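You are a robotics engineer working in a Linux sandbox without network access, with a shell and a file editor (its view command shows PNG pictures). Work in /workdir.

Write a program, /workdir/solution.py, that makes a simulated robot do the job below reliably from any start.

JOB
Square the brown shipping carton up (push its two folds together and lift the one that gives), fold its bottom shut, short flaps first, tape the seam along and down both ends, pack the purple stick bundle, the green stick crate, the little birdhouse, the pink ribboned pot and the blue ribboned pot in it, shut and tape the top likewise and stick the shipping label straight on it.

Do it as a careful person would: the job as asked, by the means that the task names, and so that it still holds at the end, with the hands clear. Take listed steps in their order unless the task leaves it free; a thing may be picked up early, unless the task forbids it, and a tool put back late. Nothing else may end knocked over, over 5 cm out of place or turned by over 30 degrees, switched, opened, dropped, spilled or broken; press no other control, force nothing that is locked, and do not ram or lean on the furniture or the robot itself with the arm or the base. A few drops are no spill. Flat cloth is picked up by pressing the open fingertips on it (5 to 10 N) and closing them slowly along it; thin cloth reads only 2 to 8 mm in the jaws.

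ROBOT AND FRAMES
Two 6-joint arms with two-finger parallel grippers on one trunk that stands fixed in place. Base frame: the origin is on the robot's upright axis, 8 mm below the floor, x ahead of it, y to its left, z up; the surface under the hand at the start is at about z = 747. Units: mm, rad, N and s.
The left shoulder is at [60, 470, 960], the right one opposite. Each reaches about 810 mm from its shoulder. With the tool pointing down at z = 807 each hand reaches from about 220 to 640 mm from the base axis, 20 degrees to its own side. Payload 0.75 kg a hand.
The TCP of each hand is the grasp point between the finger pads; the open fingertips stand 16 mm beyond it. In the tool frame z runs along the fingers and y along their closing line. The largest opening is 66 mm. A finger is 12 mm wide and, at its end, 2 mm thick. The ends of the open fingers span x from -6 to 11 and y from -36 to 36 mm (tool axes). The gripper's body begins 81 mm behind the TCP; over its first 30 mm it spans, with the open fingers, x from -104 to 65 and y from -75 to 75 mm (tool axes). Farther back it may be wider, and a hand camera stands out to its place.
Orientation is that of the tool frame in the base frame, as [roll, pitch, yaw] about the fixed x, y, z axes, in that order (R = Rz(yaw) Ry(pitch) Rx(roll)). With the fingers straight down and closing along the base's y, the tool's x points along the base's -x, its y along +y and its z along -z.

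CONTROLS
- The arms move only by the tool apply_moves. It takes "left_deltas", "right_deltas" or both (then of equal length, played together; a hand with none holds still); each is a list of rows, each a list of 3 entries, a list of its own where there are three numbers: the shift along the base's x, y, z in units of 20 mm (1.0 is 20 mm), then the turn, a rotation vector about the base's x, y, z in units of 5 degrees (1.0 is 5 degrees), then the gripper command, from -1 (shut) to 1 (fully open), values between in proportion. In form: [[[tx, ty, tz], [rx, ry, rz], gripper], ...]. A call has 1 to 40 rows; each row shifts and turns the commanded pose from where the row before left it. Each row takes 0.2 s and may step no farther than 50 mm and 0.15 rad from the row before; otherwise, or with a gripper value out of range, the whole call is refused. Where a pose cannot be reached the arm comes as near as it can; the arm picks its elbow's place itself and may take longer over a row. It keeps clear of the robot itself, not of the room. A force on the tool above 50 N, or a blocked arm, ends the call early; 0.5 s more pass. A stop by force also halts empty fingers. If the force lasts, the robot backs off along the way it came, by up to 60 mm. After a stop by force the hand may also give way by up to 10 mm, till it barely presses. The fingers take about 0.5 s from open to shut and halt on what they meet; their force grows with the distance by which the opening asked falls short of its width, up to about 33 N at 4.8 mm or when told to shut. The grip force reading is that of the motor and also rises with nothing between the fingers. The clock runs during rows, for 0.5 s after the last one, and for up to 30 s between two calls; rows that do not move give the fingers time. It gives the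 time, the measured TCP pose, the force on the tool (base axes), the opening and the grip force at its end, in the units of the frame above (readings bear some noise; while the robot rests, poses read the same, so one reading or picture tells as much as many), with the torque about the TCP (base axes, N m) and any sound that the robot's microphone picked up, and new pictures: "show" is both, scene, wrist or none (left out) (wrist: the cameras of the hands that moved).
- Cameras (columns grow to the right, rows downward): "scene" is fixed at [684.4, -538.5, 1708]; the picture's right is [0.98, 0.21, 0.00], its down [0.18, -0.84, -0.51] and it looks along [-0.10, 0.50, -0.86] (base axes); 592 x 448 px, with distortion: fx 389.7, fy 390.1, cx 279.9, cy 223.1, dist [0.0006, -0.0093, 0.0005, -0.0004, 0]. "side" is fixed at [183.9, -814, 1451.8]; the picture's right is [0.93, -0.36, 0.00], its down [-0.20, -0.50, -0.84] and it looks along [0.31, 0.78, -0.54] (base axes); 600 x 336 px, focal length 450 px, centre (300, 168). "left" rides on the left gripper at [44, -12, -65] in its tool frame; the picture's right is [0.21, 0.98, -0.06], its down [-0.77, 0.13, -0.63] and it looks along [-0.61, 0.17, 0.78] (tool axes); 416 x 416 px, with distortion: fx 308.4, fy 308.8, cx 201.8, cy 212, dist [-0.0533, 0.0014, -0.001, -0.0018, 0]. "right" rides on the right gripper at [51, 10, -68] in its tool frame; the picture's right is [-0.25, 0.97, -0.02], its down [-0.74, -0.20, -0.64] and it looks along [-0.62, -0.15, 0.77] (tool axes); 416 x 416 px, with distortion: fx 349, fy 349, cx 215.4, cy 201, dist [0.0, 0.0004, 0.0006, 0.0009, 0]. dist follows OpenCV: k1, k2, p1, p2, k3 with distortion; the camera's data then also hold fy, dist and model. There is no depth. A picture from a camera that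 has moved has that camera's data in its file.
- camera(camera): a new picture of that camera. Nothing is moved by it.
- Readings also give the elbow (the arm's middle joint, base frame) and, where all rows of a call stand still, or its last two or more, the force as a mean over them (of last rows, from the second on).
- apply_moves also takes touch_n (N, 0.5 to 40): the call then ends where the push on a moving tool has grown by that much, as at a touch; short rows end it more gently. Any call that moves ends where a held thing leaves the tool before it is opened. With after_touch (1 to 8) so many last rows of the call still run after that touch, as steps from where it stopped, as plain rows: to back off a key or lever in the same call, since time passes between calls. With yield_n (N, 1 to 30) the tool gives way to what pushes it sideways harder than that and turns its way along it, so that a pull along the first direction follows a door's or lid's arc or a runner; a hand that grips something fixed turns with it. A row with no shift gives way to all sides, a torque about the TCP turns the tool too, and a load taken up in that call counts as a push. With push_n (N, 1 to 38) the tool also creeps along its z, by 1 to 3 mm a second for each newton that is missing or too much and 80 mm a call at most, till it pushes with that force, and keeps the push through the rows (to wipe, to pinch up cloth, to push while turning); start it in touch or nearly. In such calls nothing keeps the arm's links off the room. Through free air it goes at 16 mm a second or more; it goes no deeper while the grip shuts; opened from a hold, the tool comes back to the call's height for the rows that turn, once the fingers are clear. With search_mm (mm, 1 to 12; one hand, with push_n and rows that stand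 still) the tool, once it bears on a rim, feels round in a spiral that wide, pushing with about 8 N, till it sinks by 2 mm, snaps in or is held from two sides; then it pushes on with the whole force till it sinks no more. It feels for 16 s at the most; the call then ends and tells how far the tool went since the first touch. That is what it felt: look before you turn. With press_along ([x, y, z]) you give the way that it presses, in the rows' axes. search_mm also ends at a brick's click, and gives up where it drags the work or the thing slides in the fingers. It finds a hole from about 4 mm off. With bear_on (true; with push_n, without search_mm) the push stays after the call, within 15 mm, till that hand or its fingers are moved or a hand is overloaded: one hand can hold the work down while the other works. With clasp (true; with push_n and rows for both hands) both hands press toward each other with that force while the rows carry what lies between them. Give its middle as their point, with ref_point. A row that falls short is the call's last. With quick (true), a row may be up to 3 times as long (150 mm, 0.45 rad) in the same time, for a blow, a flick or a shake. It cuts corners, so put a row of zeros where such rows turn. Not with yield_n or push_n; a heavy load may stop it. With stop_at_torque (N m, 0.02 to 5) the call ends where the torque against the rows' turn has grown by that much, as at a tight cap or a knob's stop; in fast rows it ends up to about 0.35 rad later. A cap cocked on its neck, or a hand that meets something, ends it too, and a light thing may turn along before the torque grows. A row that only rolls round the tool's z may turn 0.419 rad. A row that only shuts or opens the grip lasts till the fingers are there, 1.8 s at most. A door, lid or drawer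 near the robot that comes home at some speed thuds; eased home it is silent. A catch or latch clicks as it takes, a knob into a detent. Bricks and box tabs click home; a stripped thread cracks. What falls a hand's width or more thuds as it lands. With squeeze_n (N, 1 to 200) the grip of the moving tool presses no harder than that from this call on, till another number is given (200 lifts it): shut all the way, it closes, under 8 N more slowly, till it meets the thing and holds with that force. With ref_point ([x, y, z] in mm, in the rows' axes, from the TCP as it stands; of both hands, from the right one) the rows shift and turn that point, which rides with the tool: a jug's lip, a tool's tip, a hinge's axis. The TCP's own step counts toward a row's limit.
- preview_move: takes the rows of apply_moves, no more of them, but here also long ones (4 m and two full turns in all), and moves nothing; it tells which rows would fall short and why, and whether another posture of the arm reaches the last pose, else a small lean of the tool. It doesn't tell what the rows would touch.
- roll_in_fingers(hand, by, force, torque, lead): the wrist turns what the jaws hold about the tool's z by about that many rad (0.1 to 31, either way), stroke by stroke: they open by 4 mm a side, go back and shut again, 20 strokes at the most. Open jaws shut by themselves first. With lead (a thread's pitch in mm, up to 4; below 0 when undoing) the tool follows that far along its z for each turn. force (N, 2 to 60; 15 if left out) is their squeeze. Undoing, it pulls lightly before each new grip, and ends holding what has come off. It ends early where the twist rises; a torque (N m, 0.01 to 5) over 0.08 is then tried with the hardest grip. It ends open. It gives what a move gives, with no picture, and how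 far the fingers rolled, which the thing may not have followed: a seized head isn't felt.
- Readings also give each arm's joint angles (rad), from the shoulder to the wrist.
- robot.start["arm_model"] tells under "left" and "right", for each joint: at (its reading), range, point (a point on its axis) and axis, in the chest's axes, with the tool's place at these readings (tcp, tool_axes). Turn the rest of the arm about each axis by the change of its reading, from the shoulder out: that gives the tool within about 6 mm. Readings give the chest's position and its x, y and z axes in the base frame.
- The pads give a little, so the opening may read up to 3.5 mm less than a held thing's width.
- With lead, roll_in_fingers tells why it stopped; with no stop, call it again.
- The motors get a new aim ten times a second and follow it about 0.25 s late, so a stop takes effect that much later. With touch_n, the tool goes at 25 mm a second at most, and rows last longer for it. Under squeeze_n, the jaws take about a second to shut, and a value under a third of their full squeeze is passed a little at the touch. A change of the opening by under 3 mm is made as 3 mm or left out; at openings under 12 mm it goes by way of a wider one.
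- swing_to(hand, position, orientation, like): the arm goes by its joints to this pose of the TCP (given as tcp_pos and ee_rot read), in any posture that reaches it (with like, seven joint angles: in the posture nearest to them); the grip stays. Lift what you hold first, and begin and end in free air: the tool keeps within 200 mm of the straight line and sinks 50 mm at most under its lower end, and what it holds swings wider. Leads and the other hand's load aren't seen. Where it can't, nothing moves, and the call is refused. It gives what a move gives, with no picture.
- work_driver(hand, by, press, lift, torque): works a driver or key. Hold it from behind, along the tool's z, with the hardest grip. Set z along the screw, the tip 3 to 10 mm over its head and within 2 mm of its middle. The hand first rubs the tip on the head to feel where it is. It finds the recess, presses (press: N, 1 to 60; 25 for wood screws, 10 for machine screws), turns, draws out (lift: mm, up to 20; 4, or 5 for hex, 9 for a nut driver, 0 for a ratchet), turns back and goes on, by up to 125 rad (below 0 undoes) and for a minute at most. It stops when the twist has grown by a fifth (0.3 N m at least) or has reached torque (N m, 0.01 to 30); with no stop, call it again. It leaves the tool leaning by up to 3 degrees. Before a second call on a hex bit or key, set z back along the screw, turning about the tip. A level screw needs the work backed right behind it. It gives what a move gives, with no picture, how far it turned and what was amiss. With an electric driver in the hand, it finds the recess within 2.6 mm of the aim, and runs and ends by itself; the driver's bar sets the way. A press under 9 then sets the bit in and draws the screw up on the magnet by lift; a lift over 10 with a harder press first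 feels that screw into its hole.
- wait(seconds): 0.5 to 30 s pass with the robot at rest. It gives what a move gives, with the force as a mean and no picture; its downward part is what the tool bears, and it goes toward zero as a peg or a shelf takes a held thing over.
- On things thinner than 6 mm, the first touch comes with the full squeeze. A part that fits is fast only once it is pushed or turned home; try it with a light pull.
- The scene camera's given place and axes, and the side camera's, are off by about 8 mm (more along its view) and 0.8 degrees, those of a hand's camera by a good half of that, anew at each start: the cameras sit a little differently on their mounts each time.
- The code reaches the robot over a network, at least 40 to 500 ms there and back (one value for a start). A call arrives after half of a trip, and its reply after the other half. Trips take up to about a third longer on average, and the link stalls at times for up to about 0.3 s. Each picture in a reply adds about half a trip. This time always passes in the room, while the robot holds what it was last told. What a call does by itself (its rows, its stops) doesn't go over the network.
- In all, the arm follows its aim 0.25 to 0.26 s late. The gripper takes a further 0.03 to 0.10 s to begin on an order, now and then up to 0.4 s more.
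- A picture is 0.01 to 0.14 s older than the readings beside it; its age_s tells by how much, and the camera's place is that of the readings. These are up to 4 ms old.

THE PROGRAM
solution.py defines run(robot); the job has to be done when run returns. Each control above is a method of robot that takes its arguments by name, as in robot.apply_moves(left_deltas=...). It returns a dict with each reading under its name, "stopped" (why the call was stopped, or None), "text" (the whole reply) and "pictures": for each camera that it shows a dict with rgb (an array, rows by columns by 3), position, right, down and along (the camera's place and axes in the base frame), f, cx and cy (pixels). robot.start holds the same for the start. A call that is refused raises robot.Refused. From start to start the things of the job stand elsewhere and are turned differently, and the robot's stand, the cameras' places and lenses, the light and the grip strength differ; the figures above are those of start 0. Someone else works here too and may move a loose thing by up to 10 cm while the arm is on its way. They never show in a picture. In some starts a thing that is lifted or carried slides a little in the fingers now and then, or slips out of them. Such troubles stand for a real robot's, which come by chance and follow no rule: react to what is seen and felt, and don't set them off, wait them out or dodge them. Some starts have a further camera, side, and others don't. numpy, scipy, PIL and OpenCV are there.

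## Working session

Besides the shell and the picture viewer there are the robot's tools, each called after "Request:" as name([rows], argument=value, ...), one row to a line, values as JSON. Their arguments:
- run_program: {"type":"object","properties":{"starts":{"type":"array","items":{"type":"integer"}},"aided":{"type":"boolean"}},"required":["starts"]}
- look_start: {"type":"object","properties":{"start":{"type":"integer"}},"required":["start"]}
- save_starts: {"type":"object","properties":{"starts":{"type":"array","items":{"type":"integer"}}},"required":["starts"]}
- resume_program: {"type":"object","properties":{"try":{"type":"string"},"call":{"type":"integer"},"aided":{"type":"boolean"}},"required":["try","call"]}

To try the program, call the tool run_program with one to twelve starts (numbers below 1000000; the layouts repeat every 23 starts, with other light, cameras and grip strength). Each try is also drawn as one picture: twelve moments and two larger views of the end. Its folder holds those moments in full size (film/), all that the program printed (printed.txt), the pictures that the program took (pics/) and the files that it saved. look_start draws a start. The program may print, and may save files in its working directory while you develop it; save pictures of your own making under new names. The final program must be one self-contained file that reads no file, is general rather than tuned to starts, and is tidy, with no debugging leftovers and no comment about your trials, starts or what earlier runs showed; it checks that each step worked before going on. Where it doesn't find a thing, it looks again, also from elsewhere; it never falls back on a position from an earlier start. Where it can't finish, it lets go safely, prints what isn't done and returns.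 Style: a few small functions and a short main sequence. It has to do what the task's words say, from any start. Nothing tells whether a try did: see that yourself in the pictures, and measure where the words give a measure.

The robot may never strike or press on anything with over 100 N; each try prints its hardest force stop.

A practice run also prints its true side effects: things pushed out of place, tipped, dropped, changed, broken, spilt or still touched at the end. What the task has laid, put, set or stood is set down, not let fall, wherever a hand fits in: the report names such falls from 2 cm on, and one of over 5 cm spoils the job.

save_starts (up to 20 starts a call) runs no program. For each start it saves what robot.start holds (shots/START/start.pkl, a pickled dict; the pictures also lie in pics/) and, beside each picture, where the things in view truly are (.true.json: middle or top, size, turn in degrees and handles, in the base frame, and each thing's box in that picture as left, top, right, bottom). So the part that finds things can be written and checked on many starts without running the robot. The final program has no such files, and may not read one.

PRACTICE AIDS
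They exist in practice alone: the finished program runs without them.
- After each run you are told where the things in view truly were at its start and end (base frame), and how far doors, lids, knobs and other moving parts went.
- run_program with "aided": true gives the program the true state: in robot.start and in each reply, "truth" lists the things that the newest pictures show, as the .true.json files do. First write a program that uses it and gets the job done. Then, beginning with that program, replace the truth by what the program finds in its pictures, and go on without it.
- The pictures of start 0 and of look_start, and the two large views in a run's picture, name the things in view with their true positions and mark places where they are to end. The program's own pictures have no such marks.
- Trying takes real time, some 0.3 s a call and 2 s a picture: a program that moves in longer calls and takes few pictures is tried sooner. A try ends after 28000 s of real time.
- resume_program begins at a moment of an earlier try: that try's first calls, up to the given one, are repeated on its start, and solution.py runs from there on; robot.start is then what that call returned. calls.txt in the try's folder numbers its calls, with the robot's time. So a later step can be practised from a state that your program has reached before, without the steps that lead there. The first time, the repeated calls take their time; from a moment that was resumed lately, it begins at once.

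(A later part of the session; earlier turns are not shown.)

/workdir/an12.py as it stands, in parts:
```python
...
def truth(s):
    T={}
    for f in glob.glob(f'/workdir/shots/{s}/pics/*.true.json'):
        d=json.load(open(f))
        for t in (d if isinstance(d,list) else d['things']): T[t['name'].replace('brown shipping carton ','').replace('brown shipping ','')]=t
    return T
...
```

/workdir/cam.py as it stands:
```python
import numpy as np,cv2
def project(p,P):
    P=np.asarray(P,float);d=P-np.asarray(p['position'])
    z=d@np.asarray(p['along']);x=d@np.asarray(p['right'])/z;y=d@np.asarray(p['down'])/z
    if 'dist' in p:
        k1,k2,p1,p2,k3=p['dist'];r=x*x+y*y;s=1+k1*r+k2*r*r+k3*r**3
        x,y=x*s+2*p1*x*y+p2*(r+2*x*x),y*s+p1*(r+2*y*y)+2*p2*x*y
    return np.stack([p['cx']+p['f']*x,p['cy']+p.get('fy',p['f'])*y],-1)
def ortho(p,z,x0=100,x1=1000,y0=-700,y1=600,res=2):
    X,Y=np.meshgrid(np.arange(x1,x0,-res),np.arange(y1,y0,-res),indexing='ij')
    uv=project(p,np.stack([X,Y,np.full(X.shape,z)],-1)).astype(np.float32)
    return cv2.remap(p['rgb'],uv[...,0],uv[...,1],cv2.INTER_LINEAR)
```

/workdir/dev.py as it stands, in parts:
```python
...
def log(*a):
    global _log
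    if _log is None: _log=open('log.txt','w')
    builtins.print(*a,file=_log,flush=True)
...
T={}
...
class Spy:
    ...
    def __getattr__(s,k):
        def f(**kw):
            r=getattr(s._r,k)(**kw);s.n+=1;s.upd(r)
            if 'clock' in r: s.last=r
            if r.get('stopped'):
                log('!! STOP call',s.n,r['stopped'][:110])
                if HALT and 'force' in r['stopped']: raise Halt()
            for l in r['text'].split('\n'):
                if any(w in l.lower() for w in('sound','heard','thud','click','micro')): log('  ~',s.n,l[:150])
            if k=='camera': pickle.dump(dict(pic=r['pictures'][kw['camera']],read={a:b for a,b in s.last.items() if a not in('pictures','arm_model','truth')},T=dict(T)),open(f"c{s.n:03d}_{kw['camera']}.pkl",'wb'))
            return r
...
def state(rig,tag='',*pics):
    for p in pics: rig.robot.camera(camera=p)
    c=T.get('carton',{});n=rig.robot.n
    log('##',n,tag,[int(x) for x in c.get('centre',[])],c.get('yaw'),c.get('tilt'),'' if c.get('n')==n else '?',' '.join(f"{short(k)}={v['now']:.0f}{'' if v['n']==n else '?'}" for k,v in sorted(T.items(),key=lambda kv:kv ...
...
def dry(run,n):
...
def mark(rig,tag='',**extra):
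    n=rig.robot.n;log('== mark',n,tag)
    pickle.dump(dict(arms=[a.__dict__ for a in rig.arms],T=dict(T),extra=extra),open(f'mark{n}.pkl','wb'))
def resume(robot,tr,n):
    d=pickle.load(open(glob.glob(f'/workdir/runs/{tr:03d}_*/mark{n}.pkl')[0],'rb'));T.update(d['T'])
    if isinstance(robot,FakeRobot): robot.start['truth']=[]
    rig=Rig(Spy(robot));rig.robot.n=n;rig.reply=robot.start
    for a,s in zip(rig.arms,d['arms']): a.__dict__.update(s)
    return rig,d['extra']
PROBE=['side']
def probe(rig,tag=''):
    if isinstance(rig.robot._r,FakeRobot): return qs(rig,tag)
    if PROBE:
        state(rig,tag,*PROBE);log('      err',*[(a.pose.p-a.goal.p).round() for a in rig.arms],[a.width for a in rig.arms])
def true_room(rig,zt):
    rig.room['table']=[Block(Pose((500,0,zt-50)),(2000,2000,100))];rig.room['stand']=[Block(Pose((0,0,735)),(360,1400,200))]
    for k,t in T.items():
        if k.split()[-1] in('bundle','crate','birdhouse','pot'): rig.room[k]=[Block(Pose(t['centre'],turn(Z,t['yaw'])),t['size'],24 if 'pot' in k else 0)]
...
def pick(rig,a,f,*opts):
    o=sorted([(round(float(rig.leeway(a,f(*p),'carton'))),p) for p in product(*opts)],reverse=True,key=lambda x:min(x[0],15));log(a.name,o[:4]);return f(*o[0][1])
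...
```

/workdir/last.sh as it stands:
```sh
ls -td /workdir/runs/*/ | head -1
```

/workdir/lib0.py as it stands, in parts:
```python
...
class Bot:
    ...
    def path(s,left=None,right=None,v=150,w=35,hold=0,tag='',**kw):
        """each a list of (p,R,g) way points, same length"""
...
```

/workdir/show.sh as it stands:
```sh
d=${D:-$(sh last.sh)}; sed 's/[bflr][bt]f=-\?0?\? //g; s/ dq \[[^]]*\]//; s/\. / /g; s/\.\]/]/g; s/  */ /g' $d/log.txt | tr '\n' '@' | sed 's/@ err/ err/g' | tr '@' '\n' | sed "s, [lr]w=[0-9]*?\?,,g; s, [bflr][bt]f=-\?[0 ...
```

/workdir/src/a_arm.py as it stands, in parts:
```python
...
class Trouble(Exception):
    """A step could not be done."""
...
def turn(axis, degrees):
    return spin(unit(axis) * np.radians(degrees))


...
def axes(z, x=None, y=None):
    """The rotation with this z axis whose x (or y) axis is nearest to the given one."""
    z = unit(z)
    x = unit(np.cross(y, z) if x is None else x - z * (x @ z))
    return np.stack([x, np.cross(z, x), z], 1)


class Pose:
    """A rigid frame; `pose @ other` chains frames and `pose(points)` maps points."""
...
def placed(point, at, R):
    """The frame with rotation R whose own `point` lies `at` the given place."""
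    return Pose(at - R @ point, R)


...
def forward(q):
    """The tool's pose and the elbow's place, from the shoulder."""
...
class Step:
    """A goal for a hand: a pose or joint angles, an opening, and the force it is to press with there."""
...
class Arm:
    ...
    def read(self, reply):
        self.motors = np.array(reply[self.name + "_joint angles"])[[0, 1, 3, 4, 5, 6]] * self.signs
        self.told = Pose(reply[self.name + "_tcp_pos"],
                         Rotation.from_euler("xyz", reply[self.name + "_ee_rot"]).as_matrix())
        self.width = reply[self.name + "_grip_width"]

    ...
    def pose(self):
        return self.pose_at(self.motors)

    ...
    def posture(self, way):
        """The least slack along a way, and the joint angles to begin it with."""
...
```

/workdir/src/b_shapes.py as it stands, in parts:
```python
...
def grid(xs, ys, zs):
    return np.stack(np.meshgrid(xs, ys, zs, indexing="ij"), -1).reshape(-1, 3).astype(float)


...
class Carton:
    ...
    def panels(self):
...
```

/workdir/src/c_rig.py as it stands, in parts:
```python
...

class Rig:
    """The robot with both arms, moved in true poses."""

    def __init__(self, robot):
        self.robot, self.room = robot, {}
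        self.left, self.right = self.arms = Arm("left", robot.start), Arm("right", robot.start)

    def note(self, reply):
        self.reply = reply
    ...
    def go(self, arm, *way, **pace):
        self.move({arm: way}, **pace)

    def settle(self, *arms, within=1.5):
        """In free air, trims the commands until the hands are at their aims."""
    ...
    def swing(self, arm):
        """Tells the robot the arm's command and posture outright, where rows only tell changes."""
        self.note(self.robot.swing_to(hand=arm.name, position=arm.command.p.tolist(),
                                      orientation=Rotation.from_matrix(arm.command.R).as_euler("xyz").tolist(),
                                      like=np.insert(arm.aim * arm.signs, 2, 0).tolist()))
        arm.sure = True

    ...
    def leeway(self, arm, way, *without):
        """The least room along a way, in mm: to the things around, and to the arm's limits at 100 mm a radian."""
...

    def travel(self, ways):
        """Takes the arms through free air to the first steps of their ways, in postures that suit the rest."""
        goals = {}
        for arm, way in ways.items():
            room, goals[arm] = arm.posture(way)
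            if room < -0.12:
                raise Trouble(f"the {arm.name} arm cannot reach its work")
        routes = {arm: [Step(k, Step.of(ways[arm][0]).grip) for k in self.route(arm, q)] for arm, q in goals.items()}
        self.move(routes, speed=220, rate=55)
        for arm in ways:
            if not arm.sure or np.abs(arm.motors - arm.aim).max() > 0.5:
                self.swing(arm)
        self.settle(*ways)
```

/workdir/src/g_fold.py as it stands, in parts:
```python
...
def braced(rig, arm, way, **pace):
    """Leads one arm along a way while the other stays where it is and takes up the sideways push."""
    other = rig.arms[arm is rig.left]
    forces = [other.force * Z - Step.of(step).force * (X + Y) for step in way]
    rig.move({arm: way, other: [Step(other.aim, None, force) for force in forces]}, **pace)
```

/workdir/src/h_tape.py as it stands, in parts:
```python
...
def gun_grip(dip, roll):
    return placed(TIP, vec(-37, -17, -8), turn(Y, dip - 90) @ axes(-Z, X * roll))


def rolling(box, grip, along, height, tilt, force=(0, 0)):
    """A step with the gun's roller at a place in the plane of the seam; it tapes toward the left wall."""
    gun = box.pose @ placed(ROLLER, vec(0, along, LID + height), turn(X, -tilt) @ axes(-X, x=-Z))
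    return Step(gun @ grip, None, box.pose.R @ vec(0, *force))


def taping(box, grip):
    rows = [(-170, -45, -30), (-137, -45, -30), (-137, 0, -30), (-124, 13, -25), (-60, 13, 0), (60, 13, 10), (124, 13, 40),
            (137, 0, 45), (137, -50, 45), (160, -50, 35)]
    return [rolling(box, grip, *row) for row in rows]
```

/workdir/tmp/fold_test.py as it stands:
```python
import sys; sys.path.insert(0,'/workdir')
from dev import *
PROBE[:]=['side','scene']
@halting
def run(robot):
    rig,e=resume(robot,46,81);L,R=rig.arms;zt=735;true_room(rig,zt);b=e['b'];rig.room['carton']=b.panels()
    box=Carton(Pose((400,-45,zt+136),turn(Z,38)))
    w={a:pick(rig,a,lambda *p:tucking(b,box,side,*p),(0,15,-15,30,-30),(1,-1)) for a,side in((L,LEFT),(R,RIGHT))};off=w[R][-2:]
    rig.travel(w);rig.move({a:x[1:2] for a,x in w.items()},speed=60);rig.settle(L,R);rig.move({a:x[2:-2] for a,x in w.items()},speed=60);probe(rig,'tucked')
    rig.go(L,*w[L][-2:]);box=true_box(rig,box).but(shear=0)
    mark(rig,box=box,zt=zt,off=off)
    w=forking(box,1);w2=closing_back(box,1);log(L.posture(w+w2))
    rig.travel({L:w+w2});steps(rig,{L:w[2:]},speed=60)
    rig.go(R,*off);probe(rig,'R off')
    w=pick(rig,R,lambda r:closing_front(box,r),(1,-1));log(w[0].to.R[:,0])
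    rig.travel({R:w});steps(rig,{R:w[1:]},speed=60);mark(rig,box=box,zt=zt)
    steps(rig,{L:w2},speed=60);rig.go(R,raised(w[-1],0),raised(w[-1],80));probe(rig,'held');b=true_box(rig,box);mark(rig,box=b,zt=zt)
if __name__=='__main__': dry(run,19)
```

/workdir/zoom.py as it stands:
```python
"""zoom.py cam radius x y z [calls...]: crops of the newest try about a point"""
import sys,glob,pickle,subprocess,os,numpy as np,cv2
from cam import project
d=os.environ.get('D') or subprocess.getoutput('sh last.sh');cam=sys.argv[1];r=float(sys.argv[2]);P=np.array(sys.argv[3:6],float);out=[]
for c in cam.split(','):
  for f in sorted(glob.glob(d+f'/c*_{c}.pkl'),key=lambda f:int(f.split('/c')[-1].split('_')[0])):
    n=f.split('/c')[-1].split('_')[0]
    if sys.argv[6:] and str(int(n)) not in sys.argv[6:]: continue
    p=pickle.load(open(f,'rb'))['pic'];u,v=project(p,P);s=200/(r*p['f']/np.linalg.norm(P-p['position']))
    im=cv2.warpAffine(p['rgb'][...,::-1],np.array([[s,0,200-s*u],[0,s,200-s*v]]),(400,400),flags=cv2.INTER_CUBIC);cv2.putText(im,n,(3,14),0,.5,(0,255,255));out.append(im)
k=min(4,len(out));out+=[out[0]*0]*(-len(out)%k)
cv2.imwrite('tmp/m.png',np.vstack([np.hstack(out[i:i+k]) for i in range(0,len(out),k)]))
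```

```bash
cd /workdir && sh show.sh
```

```text
left [(16, (0, 1)), (16, (0, -1)), (20, (-15, 1)), (20, (-15, -1))]
right [(25, (-15, -1)), (25, (-30, -1)), (-24, (-15, 1)), (-24, (-30, 1))]
## 93 tucked [323, -91, 872] -56.0 90 lbf=94 rbf=98 bw=92 err [-2 1 2] [-2 0 -4] [15.2, 15.8]
 box moved [-3.6 -1 -4 ] res 1.5 yaw 34 [396.4 -46 871 ] shear 2 [-1.2 49.6 0.1 98 ]
== mark 96 
(np.float64(0.24701498633060878), array([-0.8, 0.2, 1.7, -0.3, 0.5, 0.4]))
## 104 [323, -93, 872] -55.0 90 lbf=97 rbf=98 bw=91 err [ 0 2 -5] [-2 0 -3] [56.4, 15.8]
## 107 [323, -93, 872] -55.0 90 lbf=97 rbf=98 bw=91 err [ 1 2 -5] [-2 0 -3] [14.2, 15.8]
!! STOP call 108 stopped in row 12 (left hand): the held thing left the tool; the commanded pose is now the measured one
## 111 [323, -97, 872] -53.0 90 bbf=9 lbf=98 rbf=98 bw=92 err [-2 0 -4] [-1 -1 -3] [12.5, 15.8]
!! STOP call 112 stopped in row 4 (left hand): the held thing left the tool; the commanded pose is now the measured one
## 115 [327, -103, 873] -51.0 90 bbf=31 lbf=94 rbf=99 bw=92 err [-3 -1 -1] [ 2 -2 -3] [11.9, 16.2]
## 118 R off [328, -102, 873] -51.0 90 bbf=30 lbf=94 rbf=88 bw=92 err [-2 0 -1] [ 1 -3 -4] [12.2, 16.2]
right [(25, (1,)), (25, (-1,))]
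[ 0.7 -0.6 -0.3]
## 124 [328, -102, 873] -51.0 90 bbf=30 lbf=94 rbf=88 bw=92 err [-2 0 -1] [ 2 -0 -1] [12.2, 0.0]
## 127 [330, -101, 873] -51.0 90 bbf=31 fbf=4 lbf=94 rbf=88 bw=92 err [-1 1 -1] [ 1 -1 -2] [11.9, 0.0]
!! STOP call 128 stopped in row 2 (left hand): the held thing left the tool; the commanded pose is now the measured one
## 131 [340, -101, 872] -47.0 90 bbf=32 fbf=14 lbf=92 rbf=88 bw=92 err [ 0 2 -1] [ 4 -2 -2] [10.9, 0.0]
## 134 [341, -101, 872] -47.0 90 bbf=32 fbf=29 lbf=92 rbf=88 bw=92 err [-1 1 -1] [ 2 -1 -0] [10.9, 0.0]
## 137 [342, -103, 872] -46.0 90 bbf=32 fbf=45 lbf=92 rbf=88 bw=92 err [-1 0 -0] [ 2 -1 -1] [10.6, 0.0]
## 140 [341, -105, 872] -46.0 90 bbf=32 fbf=62 lbf=92 rbf=88 bw=92 err [-2 -1 -0] [ 1 -0 -2] [10.9, 0.0]
## 143 [342, -106, 872] -46.0 90 bbf=31 fbf=80 lbf=92 rbf=89 bw=92 err [-2 -1 -0] [ 0 -1 -4] [11.2, 0.0]
## 146 [342, -107, 872] -46.0 90 bbf=31 fbf=90 lbf=92 rbf=90 bw=92 err [-2 -1 -0] [-1 -2 1] [11.2, 0.0]
## 149 [342, -107, 872] -46.0 90 bbf=31 fbf=90 lbf=92 rbf=90 bw=92 err [-2 -1 -0] [-1 -2 1] [11.2, 0.0]
== mark 149 
## 152 [342, -107, 872] -46.0 90 bbf=16 fbf=90 lbf=90 rbf=90 bw=92 err [-2 -0 0] [-1 -2 1] [20.5, 0.0]
## 155 [342, -107, 872] -46.0 90 bbf=16 fbf=90 lbf=90 rbf=90 bw=92 err [-3 -2 1] [-1 -2 1] [66.0, 0.0]
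## 158 [342, -107, 872] -46.0 90 bbf=16 fbf=90 lbf=90 rbf=90 bw=92 err [-3 -1 -1] [-1 -2 1] [66.0, 0.0]
## 161 [342, -107, 872] -46.0 90 bbf=26 fbf=90 lbf=90 rbf=90 bw=92 err [-4 -2 0] [-1 -2 1] [66.0, 0.0]
## 164 [342, -107, 872] -46.0 90 bbf=49 fbf=90 lbf=90 rbf=90 bw=92 err [-6 -5 2] [-1 -2 0] [66.0, 0.0]
## 167 [342, -106, 872] -46.0 90 bbf=71 fbf=90 lbf=90 rbf=90 bw=91 err [-9 -2 -8] [-0 -2 1] [66.0, 0.0]
## 170 [342, -106, 872] -46.0 90 bbf=90 fbf=90 lbf=90 rbf=90 bw=91 err [-11 -2 -12] [-0 -2 -0] [66.0, 0.0]
## 173 [342, -106, 872] -46.0 90 bbf=90 fbf=90 lbf=90 rbf=90 bw=91 err [-7 -3 -1] [-0 -2 0] [65.7, 0.0]
## 176 [342, -106, 872] -46.0 90 bbf=90 fbf=90 lbf=90 rbf=90 bw=91 err [-5 -0 3] [ 0 -2 0] [66.0, 0.0]
## 179 held [343, -106, 872] -46.0 90 bbf=90 fbf=90 lbf=90 rbf=90 bw=91 err [-5 -1 4] [ 2 -0 -0] [66.0, 0.0]
 box moved [ 9.2 -0.1 10.4] res 1.5 yaw 44 [405.6 -46.1 871 ] shear 1 [90.3 90 90.3 90 ]
== mark 181 
```

```bash
cd /workdir && cp solution.py tmp/fold_test.py; cat >> dev.py <<'E'
def true_gun(rig,s=19):
    import an12
    g=T.get('red tape gun') or an12.truth(s)['red tape gun'];return Pose(g['centre'],turn(Z,g['yaw']))
def gun_in_hand(rig,H):
    """roller's true offset from where it is thought to be, in the gun frame"""
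    if isinstance(rig.robot._r,FakeRobot): return
    rig.robot.camera(camera='right');g=T['red tape gun'];P=(rig.right.pose@H.inv).inv;c,h=P([g['centre'],g['handles'][0]]);d=c-h
    log('      gun',g['n']==rig.robot.n,'centre',c,'dip %.0f swing %.0f'%(np.degrees(np.arctan2(d[2],d[0])),np.degrees(np.arctan2(d[1],d[0]))-10.4))
def look(rig,arm,at,frm,tag='look',s=19):
    p=pickle.load(open(f'/workdir/shots/{s}/start.pkl','rb'));a=Arm(arm.name,p);p=p['pictures'][arm.name]
    mount=a.told.inv@Pose(p['position'],np.array([p['right'],p['down'],p['along']]).T)
    w=pick(rig,arm,lambda r:[Step(Pose(frm,axes(at-frm,x=vec(1,.1,.2))@turn(Z,r))@mount.inv,66)],range(0,360,30))
    rig.travel({arm:w});state(rig,tag,arm.name)
E
cat > solution.py <<'E'
import sys; sys.path.insert(0,'/workdir')
from dev import *
PROBE[:]=['side','scene']
def aside(box,lift,force):
    return Step(box.pose@placed(vec(6,0,16),vec(57,45,LID+lift),turn(Z,-60)@turn(X,-50)@axes(-Z,y=X)),OPEN,-Z*force)
@halting
def run(robot):
    rig,e=resume(robot,51,181);L,R=rig.arms;zt=735;true_room(rig,zt);box=e['box'];rig.room['carton']=box.panels()
    G=true_gun(rig)
    fetch=lambda H:[Step(G@H+Z*70,50),G@H,0,0,0,0,G@H+Z*200]
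    for d,r in product((90,75,60,50),(1,-1)): H=gun_grip(d,r);log(d,r,round(rig.leeway(R,fetch(H))),round(rig.leeway(R,taping(box,H))))
    H=gun_grip(90,1);w=fetch(H);rig.travel({R:w});rig.go(R,w[1],speed=60);rig.settle(R);rig.go(R,*w[2:6]);gun_in_hand(rig,H)
    R.load=(.3,H.inv((10,0,0)));R.contact=H.inv(ROLLER);R.cargo=H.inv(grid((-150,30,150),(-60,60),(-28,28)));rig.go(R,w[-1]);gun_in_hand(rig,H)
    rig.travel({R:[rolling(box,H,-185,30,-30)]+taping(box,H)});gun_in_hand(rig,H)
    rig.go(R,rolling(box,H,-175,-48,-30),rolling(box,H,-150,-48,-30));rig.settle(R);mark(rig,box=box,zt=zt,G=G,H=H)
    def roll(rows):
        for r in rows: braced(rig,R,[rolling(box,H,*r)],speed=40);probe(rig,r);gun_in_hand(rig,H)
    roll([(-136,-48,-30,(6,0)),(-136,-25,-30,(6,0)),(-136,-2,-30,(6,0)),(-132,9,-30,(4,-4)),(-122,13,-28,(0,-6)),(-100,13,-15,(0,-8)),(-50,13,0,(0,-8)),(20,13,0,(0,-8))])
    mark(rig,box=box,zt=zt,G=G,H=H)
    rig.go(L,Step(L.goal),L.goal+Z*30,aside(box,30,0),aside(box,0,0),aside(box,0,20),speed=60);probe(rig,'aside');mark(rig,box=box,zt=zt,G=G,H=H)
    roll([(70,13,15,(0,-8)),(122,13,35,(0,-6)),(132,9,40,(-4,-4)),(136,-2,42,(-6,0)),(136,-25,42,(-6,0)),(136,-50,42,(-6,0))])
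    mark(rig,box=box,zt=zt,G=G,H=H)
if __name__=='__main__': dry(run,19)
E
python3 solution.py
```

```text
90 1 18 24
90 -1 21 -128
75 1 19 17
75 -1 19 17
60 1 18 24
60 -1 18 -98
50 1 17 9
50 -1 17 -76
== mark 187 
   q (-136, -48, -30, (6, 0)) [-58.  17. 106.  10.   9. -11.] [ 15.  21. 112. -39. -52.  57.]
   q (-136, -25, -30, (6, 0)) [-58.  17. 106.  10.   9. -11.] [ 15.  18. 111. -41. -49.  60.]
   q (-136, -2, -30, (6, 0)) [-58.  17. 106.  10.   9. -11.] [ 15.  16. 110. -44. -46.  64.]
   q (-132, 9, -30, (4, -4)) [-58.  17. 106.  10.   9. -11.] [ 15.  14. 110. -45. -44.  65.]
   q (-122, 13, -28, (0, -6)) [-58.  17. 106.  10.   9. -11.] [ 17.  12. 111. -43. -43.  63.]
   q (-100, 13, -15, (0, -8)) [-58.  17. 106.  10.   9. -11.] [ 25.   6. 114. -34. -36.  43.]
   q (-50, 13, 0, (0, -8)) [-58.  17. 106.  10.   9. -11.] [ 41.   2. 117.  -7. -30.   6.]
   q (20, 13, 0, (0, -8)) [-58.  17. 106.  10.   9. -11.] [ 53.   2. 116.  18. -31. -16.]
== mark 195 
   q aside [-36.  33.  78. -53.  62.  92.] [ 53.   2. 116.  18. -31. -16.]
== mark 196 
   q (70, 13, 15, (0, -8)) [-36.  33.  78. -53.  62.  92.] [ 68.   7. 110.  45. -36. -55.]
   q (122, 13, 35, (0, -6)) [-36.  33.  78. -53.  62.  92.] [ 82.  18.  97.  62. -45. -89.]
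   q (132, 9, 40, (-4, -4)) [-36.  33.  78. -53.  62.  92.] [ 84.  21.  94.  64. -47. -95.]
   q (136, -2, 42, (-6, 0)) [-36.  33.  78. -53.  62.  92.] [ 85.  23.  94.  64. -49. -96.]
   q (136, -25, 42, (-6, 0)) [-36.  33.  78. -53.  62.  92.] [ 85.  25.  95.  61. -50. -91.]
   q (136, -50, 42, (-6, 0)) [-36.  33.  78. -53.  62.  92.] [ 85.  28.  96.  58. -52. -87.]
== mark 202 
```

Request:
resume_program(try="051_start19", call=181, aided=true)

```text
start 19: the program crashed; ended at 155 s after 12 calls; force stops 0; side effects: pc carton back bottom is still touched; pc carton front bottom is still touched; pc gun is still touched; picture: runs/052_start19/film.png
truly, at the start (base frame, mm): brown shipping carton middle [426.0, 81.0, 737.0], turned -95.0 degrees; purple stick bundle middle [285.0, 307.0, 747.0], turned -72.0 degrees; brown shipping carton inside top [381.0, 85.0, 824.0], turned -95.0 degrees; green stick crate middle [371.0, 316.0, 751.0], turned -141.0 degrees; little birdhouse middle [620.0, -34.0, 766.0], turned -118.0 degrees; pink ribboned pot middle [599.0, 199.0, 766.0], turned 133.0 degrees; blue ribboned pot middle [535.0, 296.0, 766.0], turned -168.0 degrees; shipping label middle [673.0, -326.0, 811.0], turned -99.0 degrees; brown shipping carton back wall middle [411.0, -88.0, 747.0], turned to 178.0 degrees (shut 90.0, open 0.0); brown shipping carton back bottom flap middle [318.0, -80.0, 747.0], turned to 0.0 degrees (shut 90.0, open 0.0); brown shipping carton back top flap middle [505.0, -96.0, 747.0], turned to 0.0 degrees (shut 90.0, open 0.0); red tape gun middle [426.0, -342.0, 764.0], turned 0.0 degrees; brown shipping carton front bottom flap middle [332.0, 89.0, 737.0], turned to 0.0 degrees (shut 90.0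, open 0.0); brown shipping carton front top flap middle [519.0, 74.0, 737.0], turned to 0.0 degrees (shut 90.0, open 0.0); brown shipping carton left wall middle [428.0, 116.0, 744.0], turned to 2.0 degrees (shut 90.0, open 0.0); brown shipping carton left bottom flap middle [339.0, 124.0, 744.0], turned to 0.0 degrees (shut 90.0, open 0.0)
truly, at the end (base frame, mm): brown shipping carton middle [343.0, -106.0, 872.0], turned -46.0 degrees; purple stick bundle middle [285.0, 307.0, 747.0], turned -72.0 degrees; brown shipping carton inside top [405.0, -45.0, 916.0], turned -46.0 degrees; green stick crate middle [371.0, 316.0, 751.0], turned -141.0 degrees; little birdhouse middle [620.0, -34.0, 766.0], turned -118.0 degrees; pink ribboned pot middle [599.0, 199.0, 766.0], turned 133.0 degrees; blue ribboned pot middle [535.0, 296.0, 766.0], turned -168.0 degrees; shipping label middle [673.0, -326.0, 811.0], turned -99.0 degrees; brown shipping carton left bottom flap middle [350.0, 10.0, 919.0], turned to 90.0 degrees (shut 90.0, open 0.0); red tape gun middle [623.0, -386.0, 1022.0], turned -98.0 degrees; brown shipping carton left wall middle [320.0, 41.0, 872.0], turned to 89.2 degrees (shut 90.0, open 0.0); brown shipping carton front bottom flap middle [373.0, -76.0, 922.0], turned to 90.3 degrees (shut 90.0, open 0.0); brown shipping carton back bottom flap middle [438.0, -17.0, 922.0], turned to 90.3 degrees (shut 90.0, open 0.0); brown shipping carton back wall middle [468.0, 14.0, 872.0], turned to 90.8 degrees (shut 90.0, open 0.0); brown shipping carton right bottom flap middle [461.0, -102.0, 919.0], turned to 90.0 degrees (shut 90.0, open 0.0); brown shipping carton left top flap middle [320.0, 41.0, 782.0], turned to -0.7 degrees (shut 90.0, open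 0.0)
truly, parts that move: brown shipping carton back wall turns from 90 (shut) to 0 (open) degrees: 178 at the start, 90.8 to 178 on the way, 90.8 at the end; brown shipping carton back bottom flap turns from 90 (shut) to 0 (open) degrees: 0 at the start, -1.4 to 90.3 on the way, 90.3 at the end; brown shipping carton back top flap turns from 90 (shut) to 0 (open) degrees: 0 at the start, -1.6 to 0.5 on the way, -1.6 at the end; brown shipping carton front bottom flap turns from 90 (shut) to 0 (open) degrees: 0 at the start, 0 to 90.3 on the way, 90.3 at the end; brown shipping carton front top flap turns from 90 (shut) to 0 (open) degrees: 0 at the start, 0 to 0.9 on the way, 0.4 at the end; brown shipping carton left wall turns from 90 (shut) to 0 (open) degrees: 2 at the start, 2 to 89.2 on the way, 89.2 at the end; brown shipping carton left bottom flap turns from 90 (shut) to 0 (open) degrees: 0 at the start, 0 to 98 on the way, 90 at the end; brown shipping carton right bottom flap turns from 90 (shut) to 0 (open) degrees: 1.4 at the start, 1.4 to 99 on the way, 90 at the end
Traceback (most recent call last):
  File "/workdir/dev.py", line 16, in g
    try: f(robot)
         ~^^^^^^^
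  File "solution.py", line 14, in run
    rig.travel({R:[rolling(box,H,-185,30,-30)]+taping(box,H)});gun_in_hand(rig,H)
    ~~~~~~~~~~^^^^^^^^^^^^^^^^^^^^^^^^^^^^^^^^^^^^^^^^^^^^^^^^
  File "/workdir/src/c_rig.py", line 110, in travel
    self.swing(arm)
    ~~~~~~~~~~^^^^^
  File "/workdir/src/c_rig.py", line 70, in swing
    self.note(self.robot.swing_to(hand=arm.name, position=arm.command.p.tolist(),
              ~~~~~~~~~~~~~~~~~~~^^^^^^^^^^^^^^^^^^^^^^^^^^^^^^^^^^^^^^^^^^^^^^^^
  File "/workdir/dev.py", line 25, in f
    r=getattr(s._r,k)(**kw);s.n+=1;s.upd(r)
Refused: it found no way there; nothing moved
```

```bash
cd /workdir && sh show.sh | tail -n +9 | sed 's/ [lr]bf=90?\?//g'
```

```text
 gun True centre [-0.9 2.1 0.5] dip 0 swing 1
 gun True centre [-0.6 1.2 0.5] dip 0 swing 1
```

```bash
cd /workdir && tail -5 runs/052_start19/calls.txt | cut -c1-300; python3 - <<'E'
s=open('dev.py').read()
s=s.replace("            r=getattr(s._r,k)(**kw);s.n+=1","            try: r=getattr(s._r,k)(**kw)\n            except s.Refused as e: log('REFUSED',k,e,np.degrees(kw.get('like',0)),[np.degrees(s.last[a+'_joint angles']) for a in('left','right')],s.last['text'][-600:]);raise\n            s.n+=1")
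s=s.replace("('sound','heard','thud','click','micro')","('sound','heard','thud','click','micro','short','reach')")
open('dev.py','w').write(s)
E
cat > /tmp/t.py <<'E'
import sys; sys.path.insert(0,'/workdir')
import dev; from dev import *
import solution
o=Rig.route
def r(s,a,q):
    v=o(s,a,q);log('route',np.degrees(a.aim).round(),*[np.degrees(k).round() for k in v]);return v
Rig.route=r;dry(solution.run,19)
E
python3 /tmp/t.py | grep route
```

```text
188 148.7 s apply_moves
189 148.7 s camera
190 150.9 s apply_moves
191 151.0 s camera
192 155.1 s apply_moves
route [  48.    8.   98.   28.   37. -100.] [  42.   -0.  103.   22.   39. -113.] [  25.    2.  116.    6.   45. -150.] [  19.   11.  120.    1.   47. -162.]
route [  19.   -1.  108.    1.   72. -162.] [  17.    3.  107.  -11.   49. -114.] [ 11.  13. 102. -45. -22.  29.] [  9.  17. 101. -57. -45.  77.]
```

View /workdir/tmp/m.png

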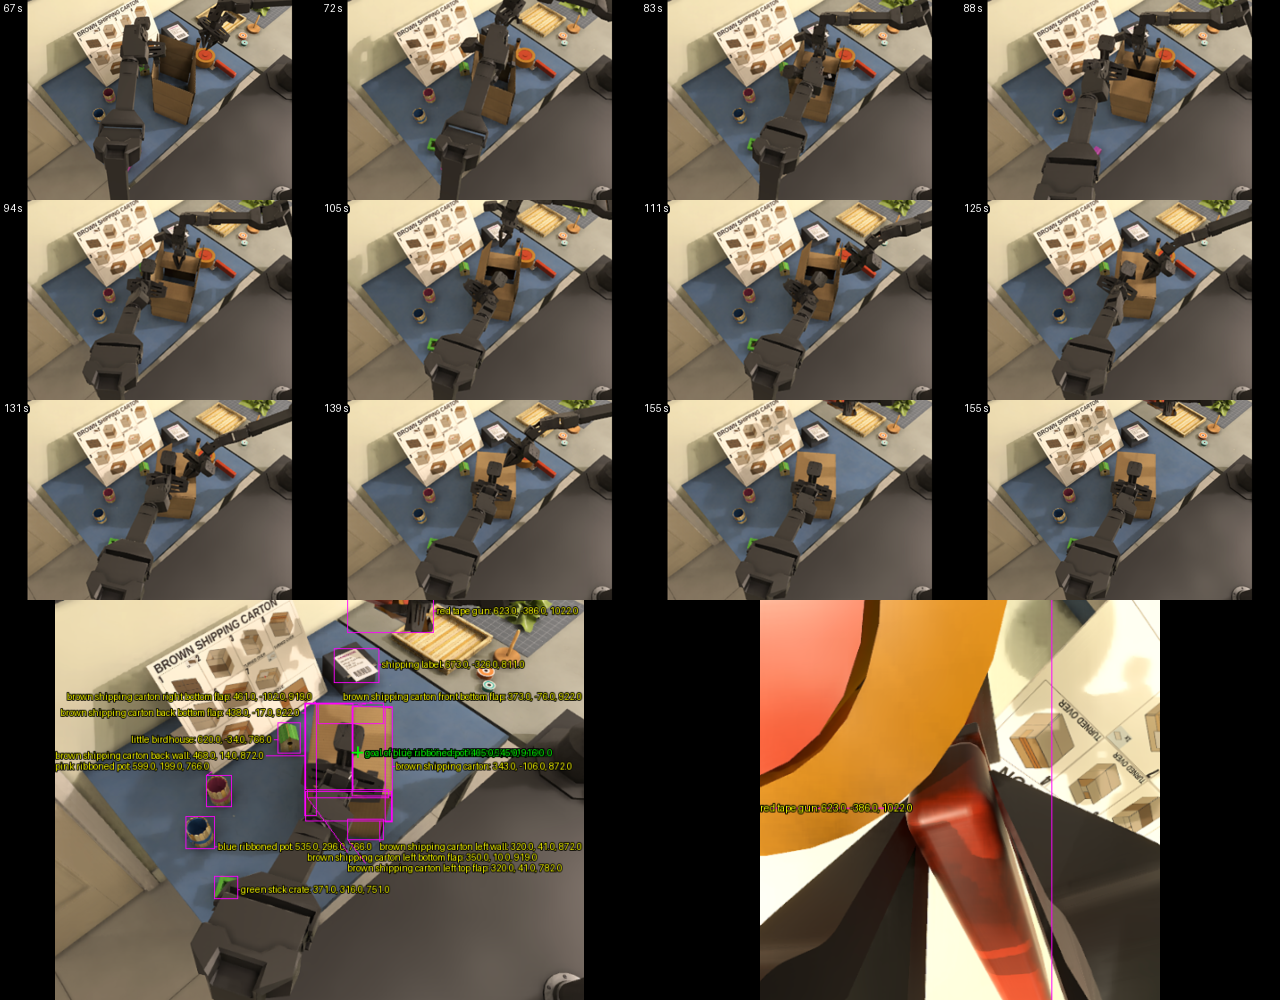

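```bash
cd /workdir && python3 - <<'E'
s=open('src/c_rig.py').read()
i=s.index('    def travel')
s=s[:i]+'''    def travel(self, ways):
        """Takes the arms through free air to the first steps of their ways, in postures that suit the rest."""
        for arm, way in ways.items():
            room, q = arm.posture(way)
            if room < -0.12:
                raise Trouble(f"the {arm.name} arm cannot reach its work")
            route = self.route(arm, q)
            if q[4] * arm.aim[4] < 0:
                self.flip_wrist(arm, route.pop(0), route[0])
            self.go(arm, *[Step(via, Step.of(way[0]).grip) for via in route], **FAST)
            if not arm.sure or np.abs(arm.motors - q).max() > 0.8:
                self.swing(arm)
        self.settle(*ways)

    def flip_wrist(self, arm, before, after):
        """Bends the wrist the other way between two postures; rows cannot lead it through straight."""
        middle = (before + after) / 2
        middle[4] = 0.2 * np.sign(arm.aim[4])
        before[4] = np.sign(middle[4]) * max(abs(before[4]), 0.2)
        after[4] = -np.sign(middle[4]) * max(abs(after[4]), 0.2)
        self.go(arm, before, middle, **FAST)
        arm.aim = middle * (1, 1, 1, 1, -1, 1)
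        arm.command = forward(arm.aim)[0] + arm.mount
        self.swing(arm)
'''
s=s.replace('class Rig:','FAST = {"speed": 220, "rate": 55}\n\n\nclass Rig:')
open('src/c_rig.py','w').write(s)
E
python3 solution.py | tail -2
```

```text
== mark 203 
```

Request:
resume_program(try="051_start19", call=181, aided=true)

```text
start 19: the program ran to its end; ended at 200 s after 80 calls; force stops 0; side effects: pc carton back bottom is still touched; pc carton front bottom is still touched; pc gun is still touched; picture: runs/053_start19/film.png
truly, at the start (base frame, mm): brown shipping carton middle [426.0, 81.0, 737.0], turned -95.0 degrees; purple stick bundle middle [285.0, 307.0, 747.0], turned -72.0 degrees; brown shipping carton inside top [381.0, 85.0, 824.0], turned -95.0 degrees; green stick crate middle [371.0, 316.0, 751.0], turned -141.0 degrees; little birdhouse middle [620.0, -34.0, 766.0], turned -118.0 degrees; pink ribboned pot middle [599.0, 199.0, 766.0], turned 133.0 degrees; blue ribboned pot middle [535.0, 296.0, 766.0], turned -168.0 degrees; shipping label middle [673.0, -326.0, 811.0], turned -99.0 degrees; brown shipping carton back wall middle [411.0, -88.0, 747.0], turned to 178.0 degrees (shut 90.0, open 0.0); brown shipping carton back bottom flap middle [318.0, -80.0, 747.0], turned to 0.0 degrees (shut 90.0, open 0.0); brown shipping carton back top flap middle [505.0, -96.0, 747.0], turned to 0.0 degrees (shut 90.0, open 0.0); red tape gun middle [426.0, -342.0, 764.0], turned 0.0 degrees; brown shipping carton front bottom flap middle [332.0, 89.0, 737.0], turned to 0.0 degrees (shut 90.0, open 0.0); brown shipping carton front top flap middle [519.0, 74.0, 737.0], turned to 0.0 degrees (shut 90.0, open 0.0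); brown shipping carton left wall middle [428.0, 116.0, 744.0], turned to 2.0 degrees (shut 90.0, open 0.0); brown shipping carton left bottom flap middle [339.0, 124.0, 744.0], turned to 0.0 degrees (shut 90.0, open 0.0)
truly, at the end (base frame, mm): brown shipping carton middle [348.0, 133.0, 868.0], turned -90.0 degrees; purple stick bundle middle [285.0, 307.0, 747.0], turned -72.0 degrees; brown shipping carton inside top [434.0, 133.0, 913.0], turned -90.0 degrees; green stick crate middle [371.0, 316.0, 751.0], turned -141.0 degrees; pink ribboned pot middle [599.0, 199.0, 766.0], turned 133.0 degrees; blue ribboned pot middle [535.0, 296.0, 766.0], turned -168.0 degrees; shipping label middle [673.0, -326.0, 811.0], turned -99.0 degrees; brown shipping carton right bottom flap middle [435.0, 52.0, 915.0], turned to 90.0 degrees (shut 90.0, open 0.0); red tape gun middle [281.0, 77.0, 1037.0], turned -51.0 degrees; brown shipping carton right wall middle [433.0, 9.0, 868.0], turned to 88.5 degrees (shut 90.0, open 0.0); brown shipping carton front bottom flap middle [391.0, 133.0, 919.0], turned to 90.3 degrees (shut 90.0, open 0.0); brown shipping carton back bottom flap middle [478.0, 128.0, 919.0], turned to 90.3 degrees (shut 90.0, open 0.0); brown shipping carton left bottom flap middle [434.0, 209.0, 915.0], turned to 90.0 degrees (shut 90.0, open 0.0); brown shipping carton front top flap middle [334.0, 134.0, 776.0], turned to -18.6 degrees (shut 90.0, open 0.0); brown shipping carton left wall middle [435.0, 252.0, 868.0], turned to 88.5 degrees (shut 90.0, open 0.0); brown shipping carton left top flap middle [436.0, 253.0, 778.0], turned to -0.7 degrees (shut 90.0, open 0.0)
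truly, parts that move: brown shipping carton back wall turns from 90 (shut) to 0 (open) degrees: 178 at the start, 90.8 to 178 on the way, 90.8 at the end; brown shipping carton back bottom flap turns from 90 (shut) to 0 (open) degrees: 0 at the start, 0 to 90.3 on the way, 90.3 at the end; brown shipping carton back top flap turns from 90 (shut) to 0 (open) degrees: 0 at the start, 0 to 0 on the way, 0 at the end; brown shipping carton front bottom flap turns from 90 (shut) to 0 (open) degrees: 0 at the start, 0 to 90.3 on the way, 90.3 at the end; brown shipping carton front top flap turns from 90 (shut) to 0 (open) degrees: 0 at the start, -18.6 to 0.5 on the way, -18.6 at the end; brown shipping carton left wall turns from 90 (shut) to 0 (open) degrees: 2 at the start, 2 to 89.6 on the way, 88.5 at the end; brown shipping carton left bottom flap turns from 90 (shut) to 0 (open) degrees: 0 at the start, 0 to 90 on the way, 90 at the end; brown shipping carton right bottom flap turns from 90 (shut) to 0 (open) degrees: 90 at the start, 90 to 90 on the way, 90 at the end
```

```bash
cd /workdir && sh show.sh | tail -n +9 | sed 's/ [lr]bf=90?\?//g'
```

```text
 gun True centre [2.5 0.7 1 ] dip -0 swing -1
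 gun True centre [1.5 0.4 0.5] dip -0 swing -0
 gun True centre [ 4.8 -2.3 1.1] dip -1 swing -1
== mark 202 
## 205 (-136, -48, -30, (6, 0)) [336, -100, 872] -45.0 90 bbf=90 fbf=90 bw=91 err [-6 -1 4] [-2 5 -5] [66.0, 21.8]
 gun True centre [ 4.5 -1.5 0.8] dip -1 swing 0
 ~ 207 heard: rip
## 209 (-136, -25, -30, (6, 0)) [336, -100, 872] -45.0 90 bbf=90 fbf=90 bw=91 err [-6 -1 3] [-3 7 -5] [66.0, 21.8]
 gun True centre [ 3.6 -1.2 0.5] dip -1 swing 1
## 213 (-136, -2, -30, (6, 0)) [336, -100, 872] -45.0 90 bbf=90 fbf=90 bw=91 err [-6 -1 3] [-3 6 -4] [66.0, 21.8]
 gun True centre [ 4.4 -1.2 0.9] dip -0 swing 1
## 217 (-132, 9, -30, (4, -4)) [336, -99, 872] -45.0 90 bbf=90 fbf=90 bw=91 err [-6 -1 3] [ -2 5 -10] [66.0, 21.8]
 gun True centre [ 5.2 -1 0.9] dip -1 swing 1
## 221 (-122, 13, -28, (0, -6)) [336, -99, 872] -45.0 90 bbf=90 fbf=90 bw=91 err [-5 -1 3] [ 1 -2 -17] [66.0, 21.8]
 gun True centre [ 4.3 -2.1 1.5] dip -0 swing 1
## 225 (-100, 13, -15, (0, -8)) [336, -99, 872] -45.0 90 bbf=90 fbf=90 bw=91 err [-5 -1 3] [ 5 -8 -22] [66.0, 22.1]
 gun True centre [3.5 0.5 1.2] dip -1 swing 3
## 229 (-50, 13, 0, (0, -8)) [317, -80, 872] -45.0 90 bbf=90 fbf=90 bw=91 err [-5 -1 3] [ 6 -7 -27] [66.0, 23.8]
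 gun True centre [1.8 4.3 0.7] dip -2 swing 9
 ~ 231 heard: rip
## 233 (20, 13, 0, (0, -8)) [270, -32, 872] -45.0 90 bbf=90 fbf=90 bw=91? err [-5 -1 3] [ 6 -5 -20] [66.0, 24.1]
 gun True centre [2 6.1 0.6] dip -2 swing 10
== mark 234 
## 237 aside [320, 73, 872] -82.0 90 bbf=90 fbf=90 bw=91? err [-2 -4 3] [ 1 -1 -20] [66.0, 24.1]
== mark 237 
## 240 (70, 13, 15, (0, -8)) [311, 103, 872] -83.0 90 bbf=90 fbf=90 bw=91? err [-2 -4 3] [ 7 -5 -20] [66.0, 24.1]
 gun True centre [1.6 5.6 2.1] dip 1 swing 9
## 244 (122, 13, 35, (0, -6)) [320, 134, 872] -90.0 90 bbf=90 fbf=90 bw=91? err [-2 -4 3] [ 3 -1 -12] [66.0, 24.1]
 gun True centre [1.2 6.4 5.7] dip 7 swing 8
## 248 (132, 9, 40, (-4, -4)) [320, 134, 872] -90.0 90 bbf=90 fbf=90 bw=91? err [-4 -3 3] [ 10 -4 -10] [66.0, 24.1]
 gun True centre [1.6 5.7 5.5] dip 7 swing 7
## 252 (136, -2, 42, (-6, 0)) [320, 134, 872] -90.0 90 bbf=90 fbf=90 bw=91? err [-5 -3 3] [13 -6 -2] [66.0, 23.8]
 gun True centre [1.9 6.5 7 ] dip 10 swing 6
## 256 (136, -25, 42, (-6, 0)) [323, 134, 872] -90.0 90 bbf=90 fbf=90 bw=91? err [-5 -3 3] [10 -5 12] [66.0, 23.8]
 gun True centre [1.8 5.8 6.6] dip 9 swing 6
## 260 (136, -50, 42, (-6, 0)) [348, 133, 868] -90.0 90 bbf=90 fbf=90 ftf=-19 bw=91? err [-5 -1 -0] [10 -6 13] [66.0, 24.8]
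 gun True centre [-1.2 9 5 ] dip 5 swing 12
== mark 261 
```

```bash
cd /workdir && python3 zoom.py side,scene 110 490 -130 930 204 205 212 213 220 221 228 229
```

```text
(no output)
```

View /workdir/tmp/m.png

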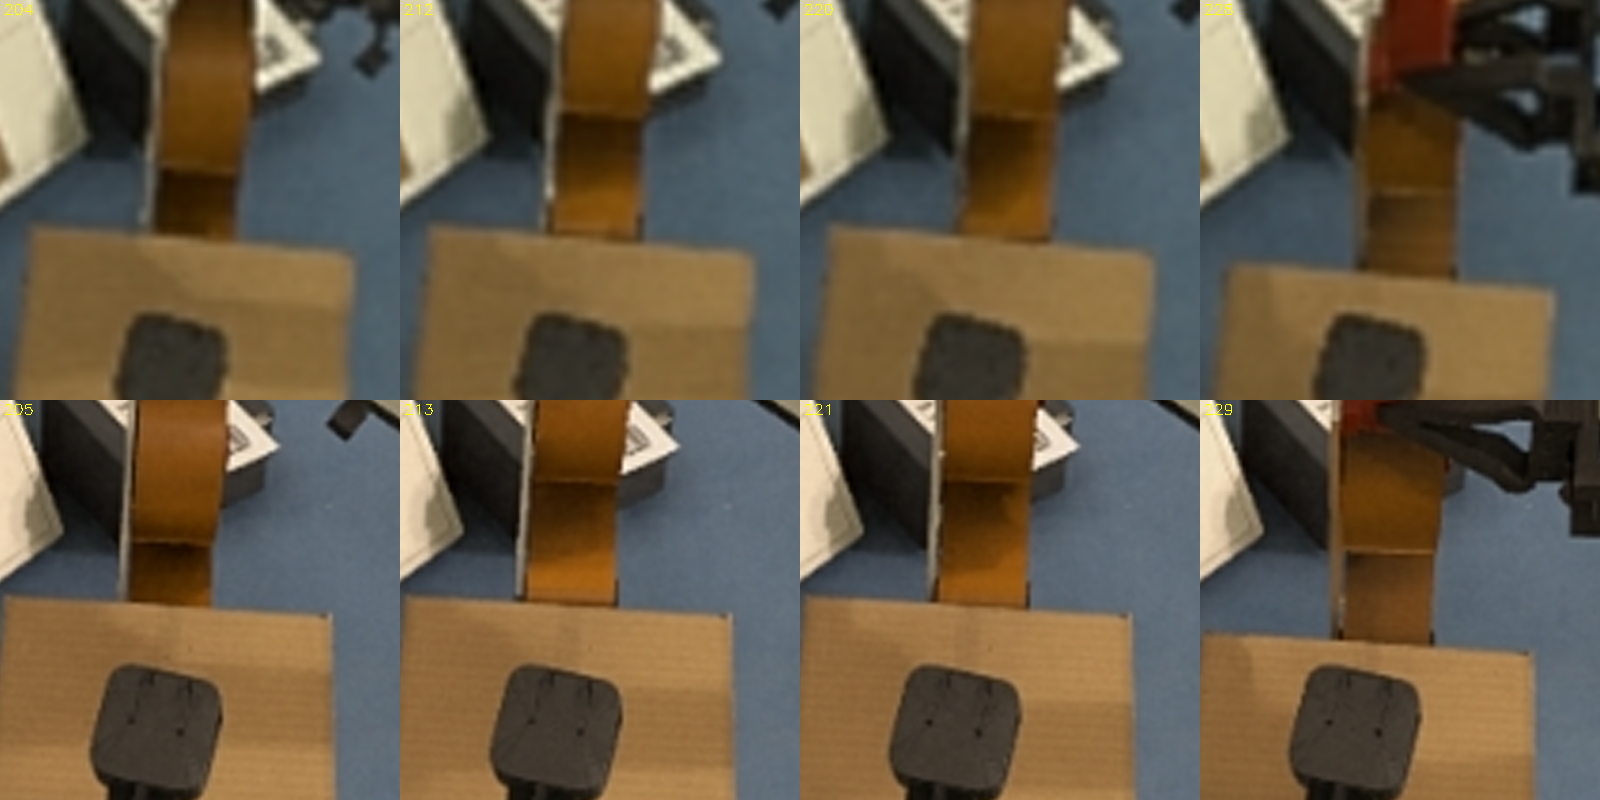

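```bash
cd /workdir && cp solution.py tmp/tape1.py; cat > solution.py <<'E'
import sys; sys.path.insert(0,'/workdir')
from dev import *
PROBE[:]=['side','scene']
def aside(box,lift,force):
    return Step(box.pose@placed(vec(6,0,16),vec(57,45,LID+lift),turn(Z,-60)@turn(X,-50)@axes(-Z,y=X)),OPEN,-Z*force)
@halting
def run(robot):
    rig,e=resume(robot,53,202);L,R=rig.arms;zt=735;true_room(rig,zt);box,G,H=e['box'],e['G'],e['H'];rig.room['carton']=box.panels()
    def roll(rows):
        for r in rows: rig.go(R,rolling(box,H,*r),speed=35);probe(rig,r);log('    roller',box.pose.inv(R.pose(R.contact))-Z*LID)
        gun_in_hand(rig,H);mark(rig,box=box,zt=zt,G=G,H=H)
    roll([(-138,-48,-30,(3,0)),(-138,-25,-30,(3,3)),(-138,0,-30,(3,3)),(-138,24,-30,(0,2)),(-118,24,-30,(1,1)),(-116,15,-28,(1,-6)),(-90,15,-15,(3,-7)),(-50,15,0,(3,-7)),(15,15,0,(3,-7))])
    rig.go(L,Step(L.goal),L.goal+Z*30,aside(box,30,0),aside(box,0,0),aside(box,0,20),speed=60);probe(rig,'aside');mark(rig,box=box,zt=zt,G=G,H=H)
    roll([(70,15,15,(3,-7)),(116,15,35,(3,-6)),(130,15,40,(2,0)),(145,12,42,(2,0)),(145,-10,42,(0,-2)),(136,-12,42,(-3,-2)),(136,-30,42,(-3,-3)),(136,-55,42,(-3,-3))])
    roll([(136,-55,30,(-3,-3)),(140,-55,20,(-3,-3)),(170,-55,20)])
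if __name__=='__main__': dry(run,19)
E
python3 solution.py | tail -2
```

```text
== mark 223 
```

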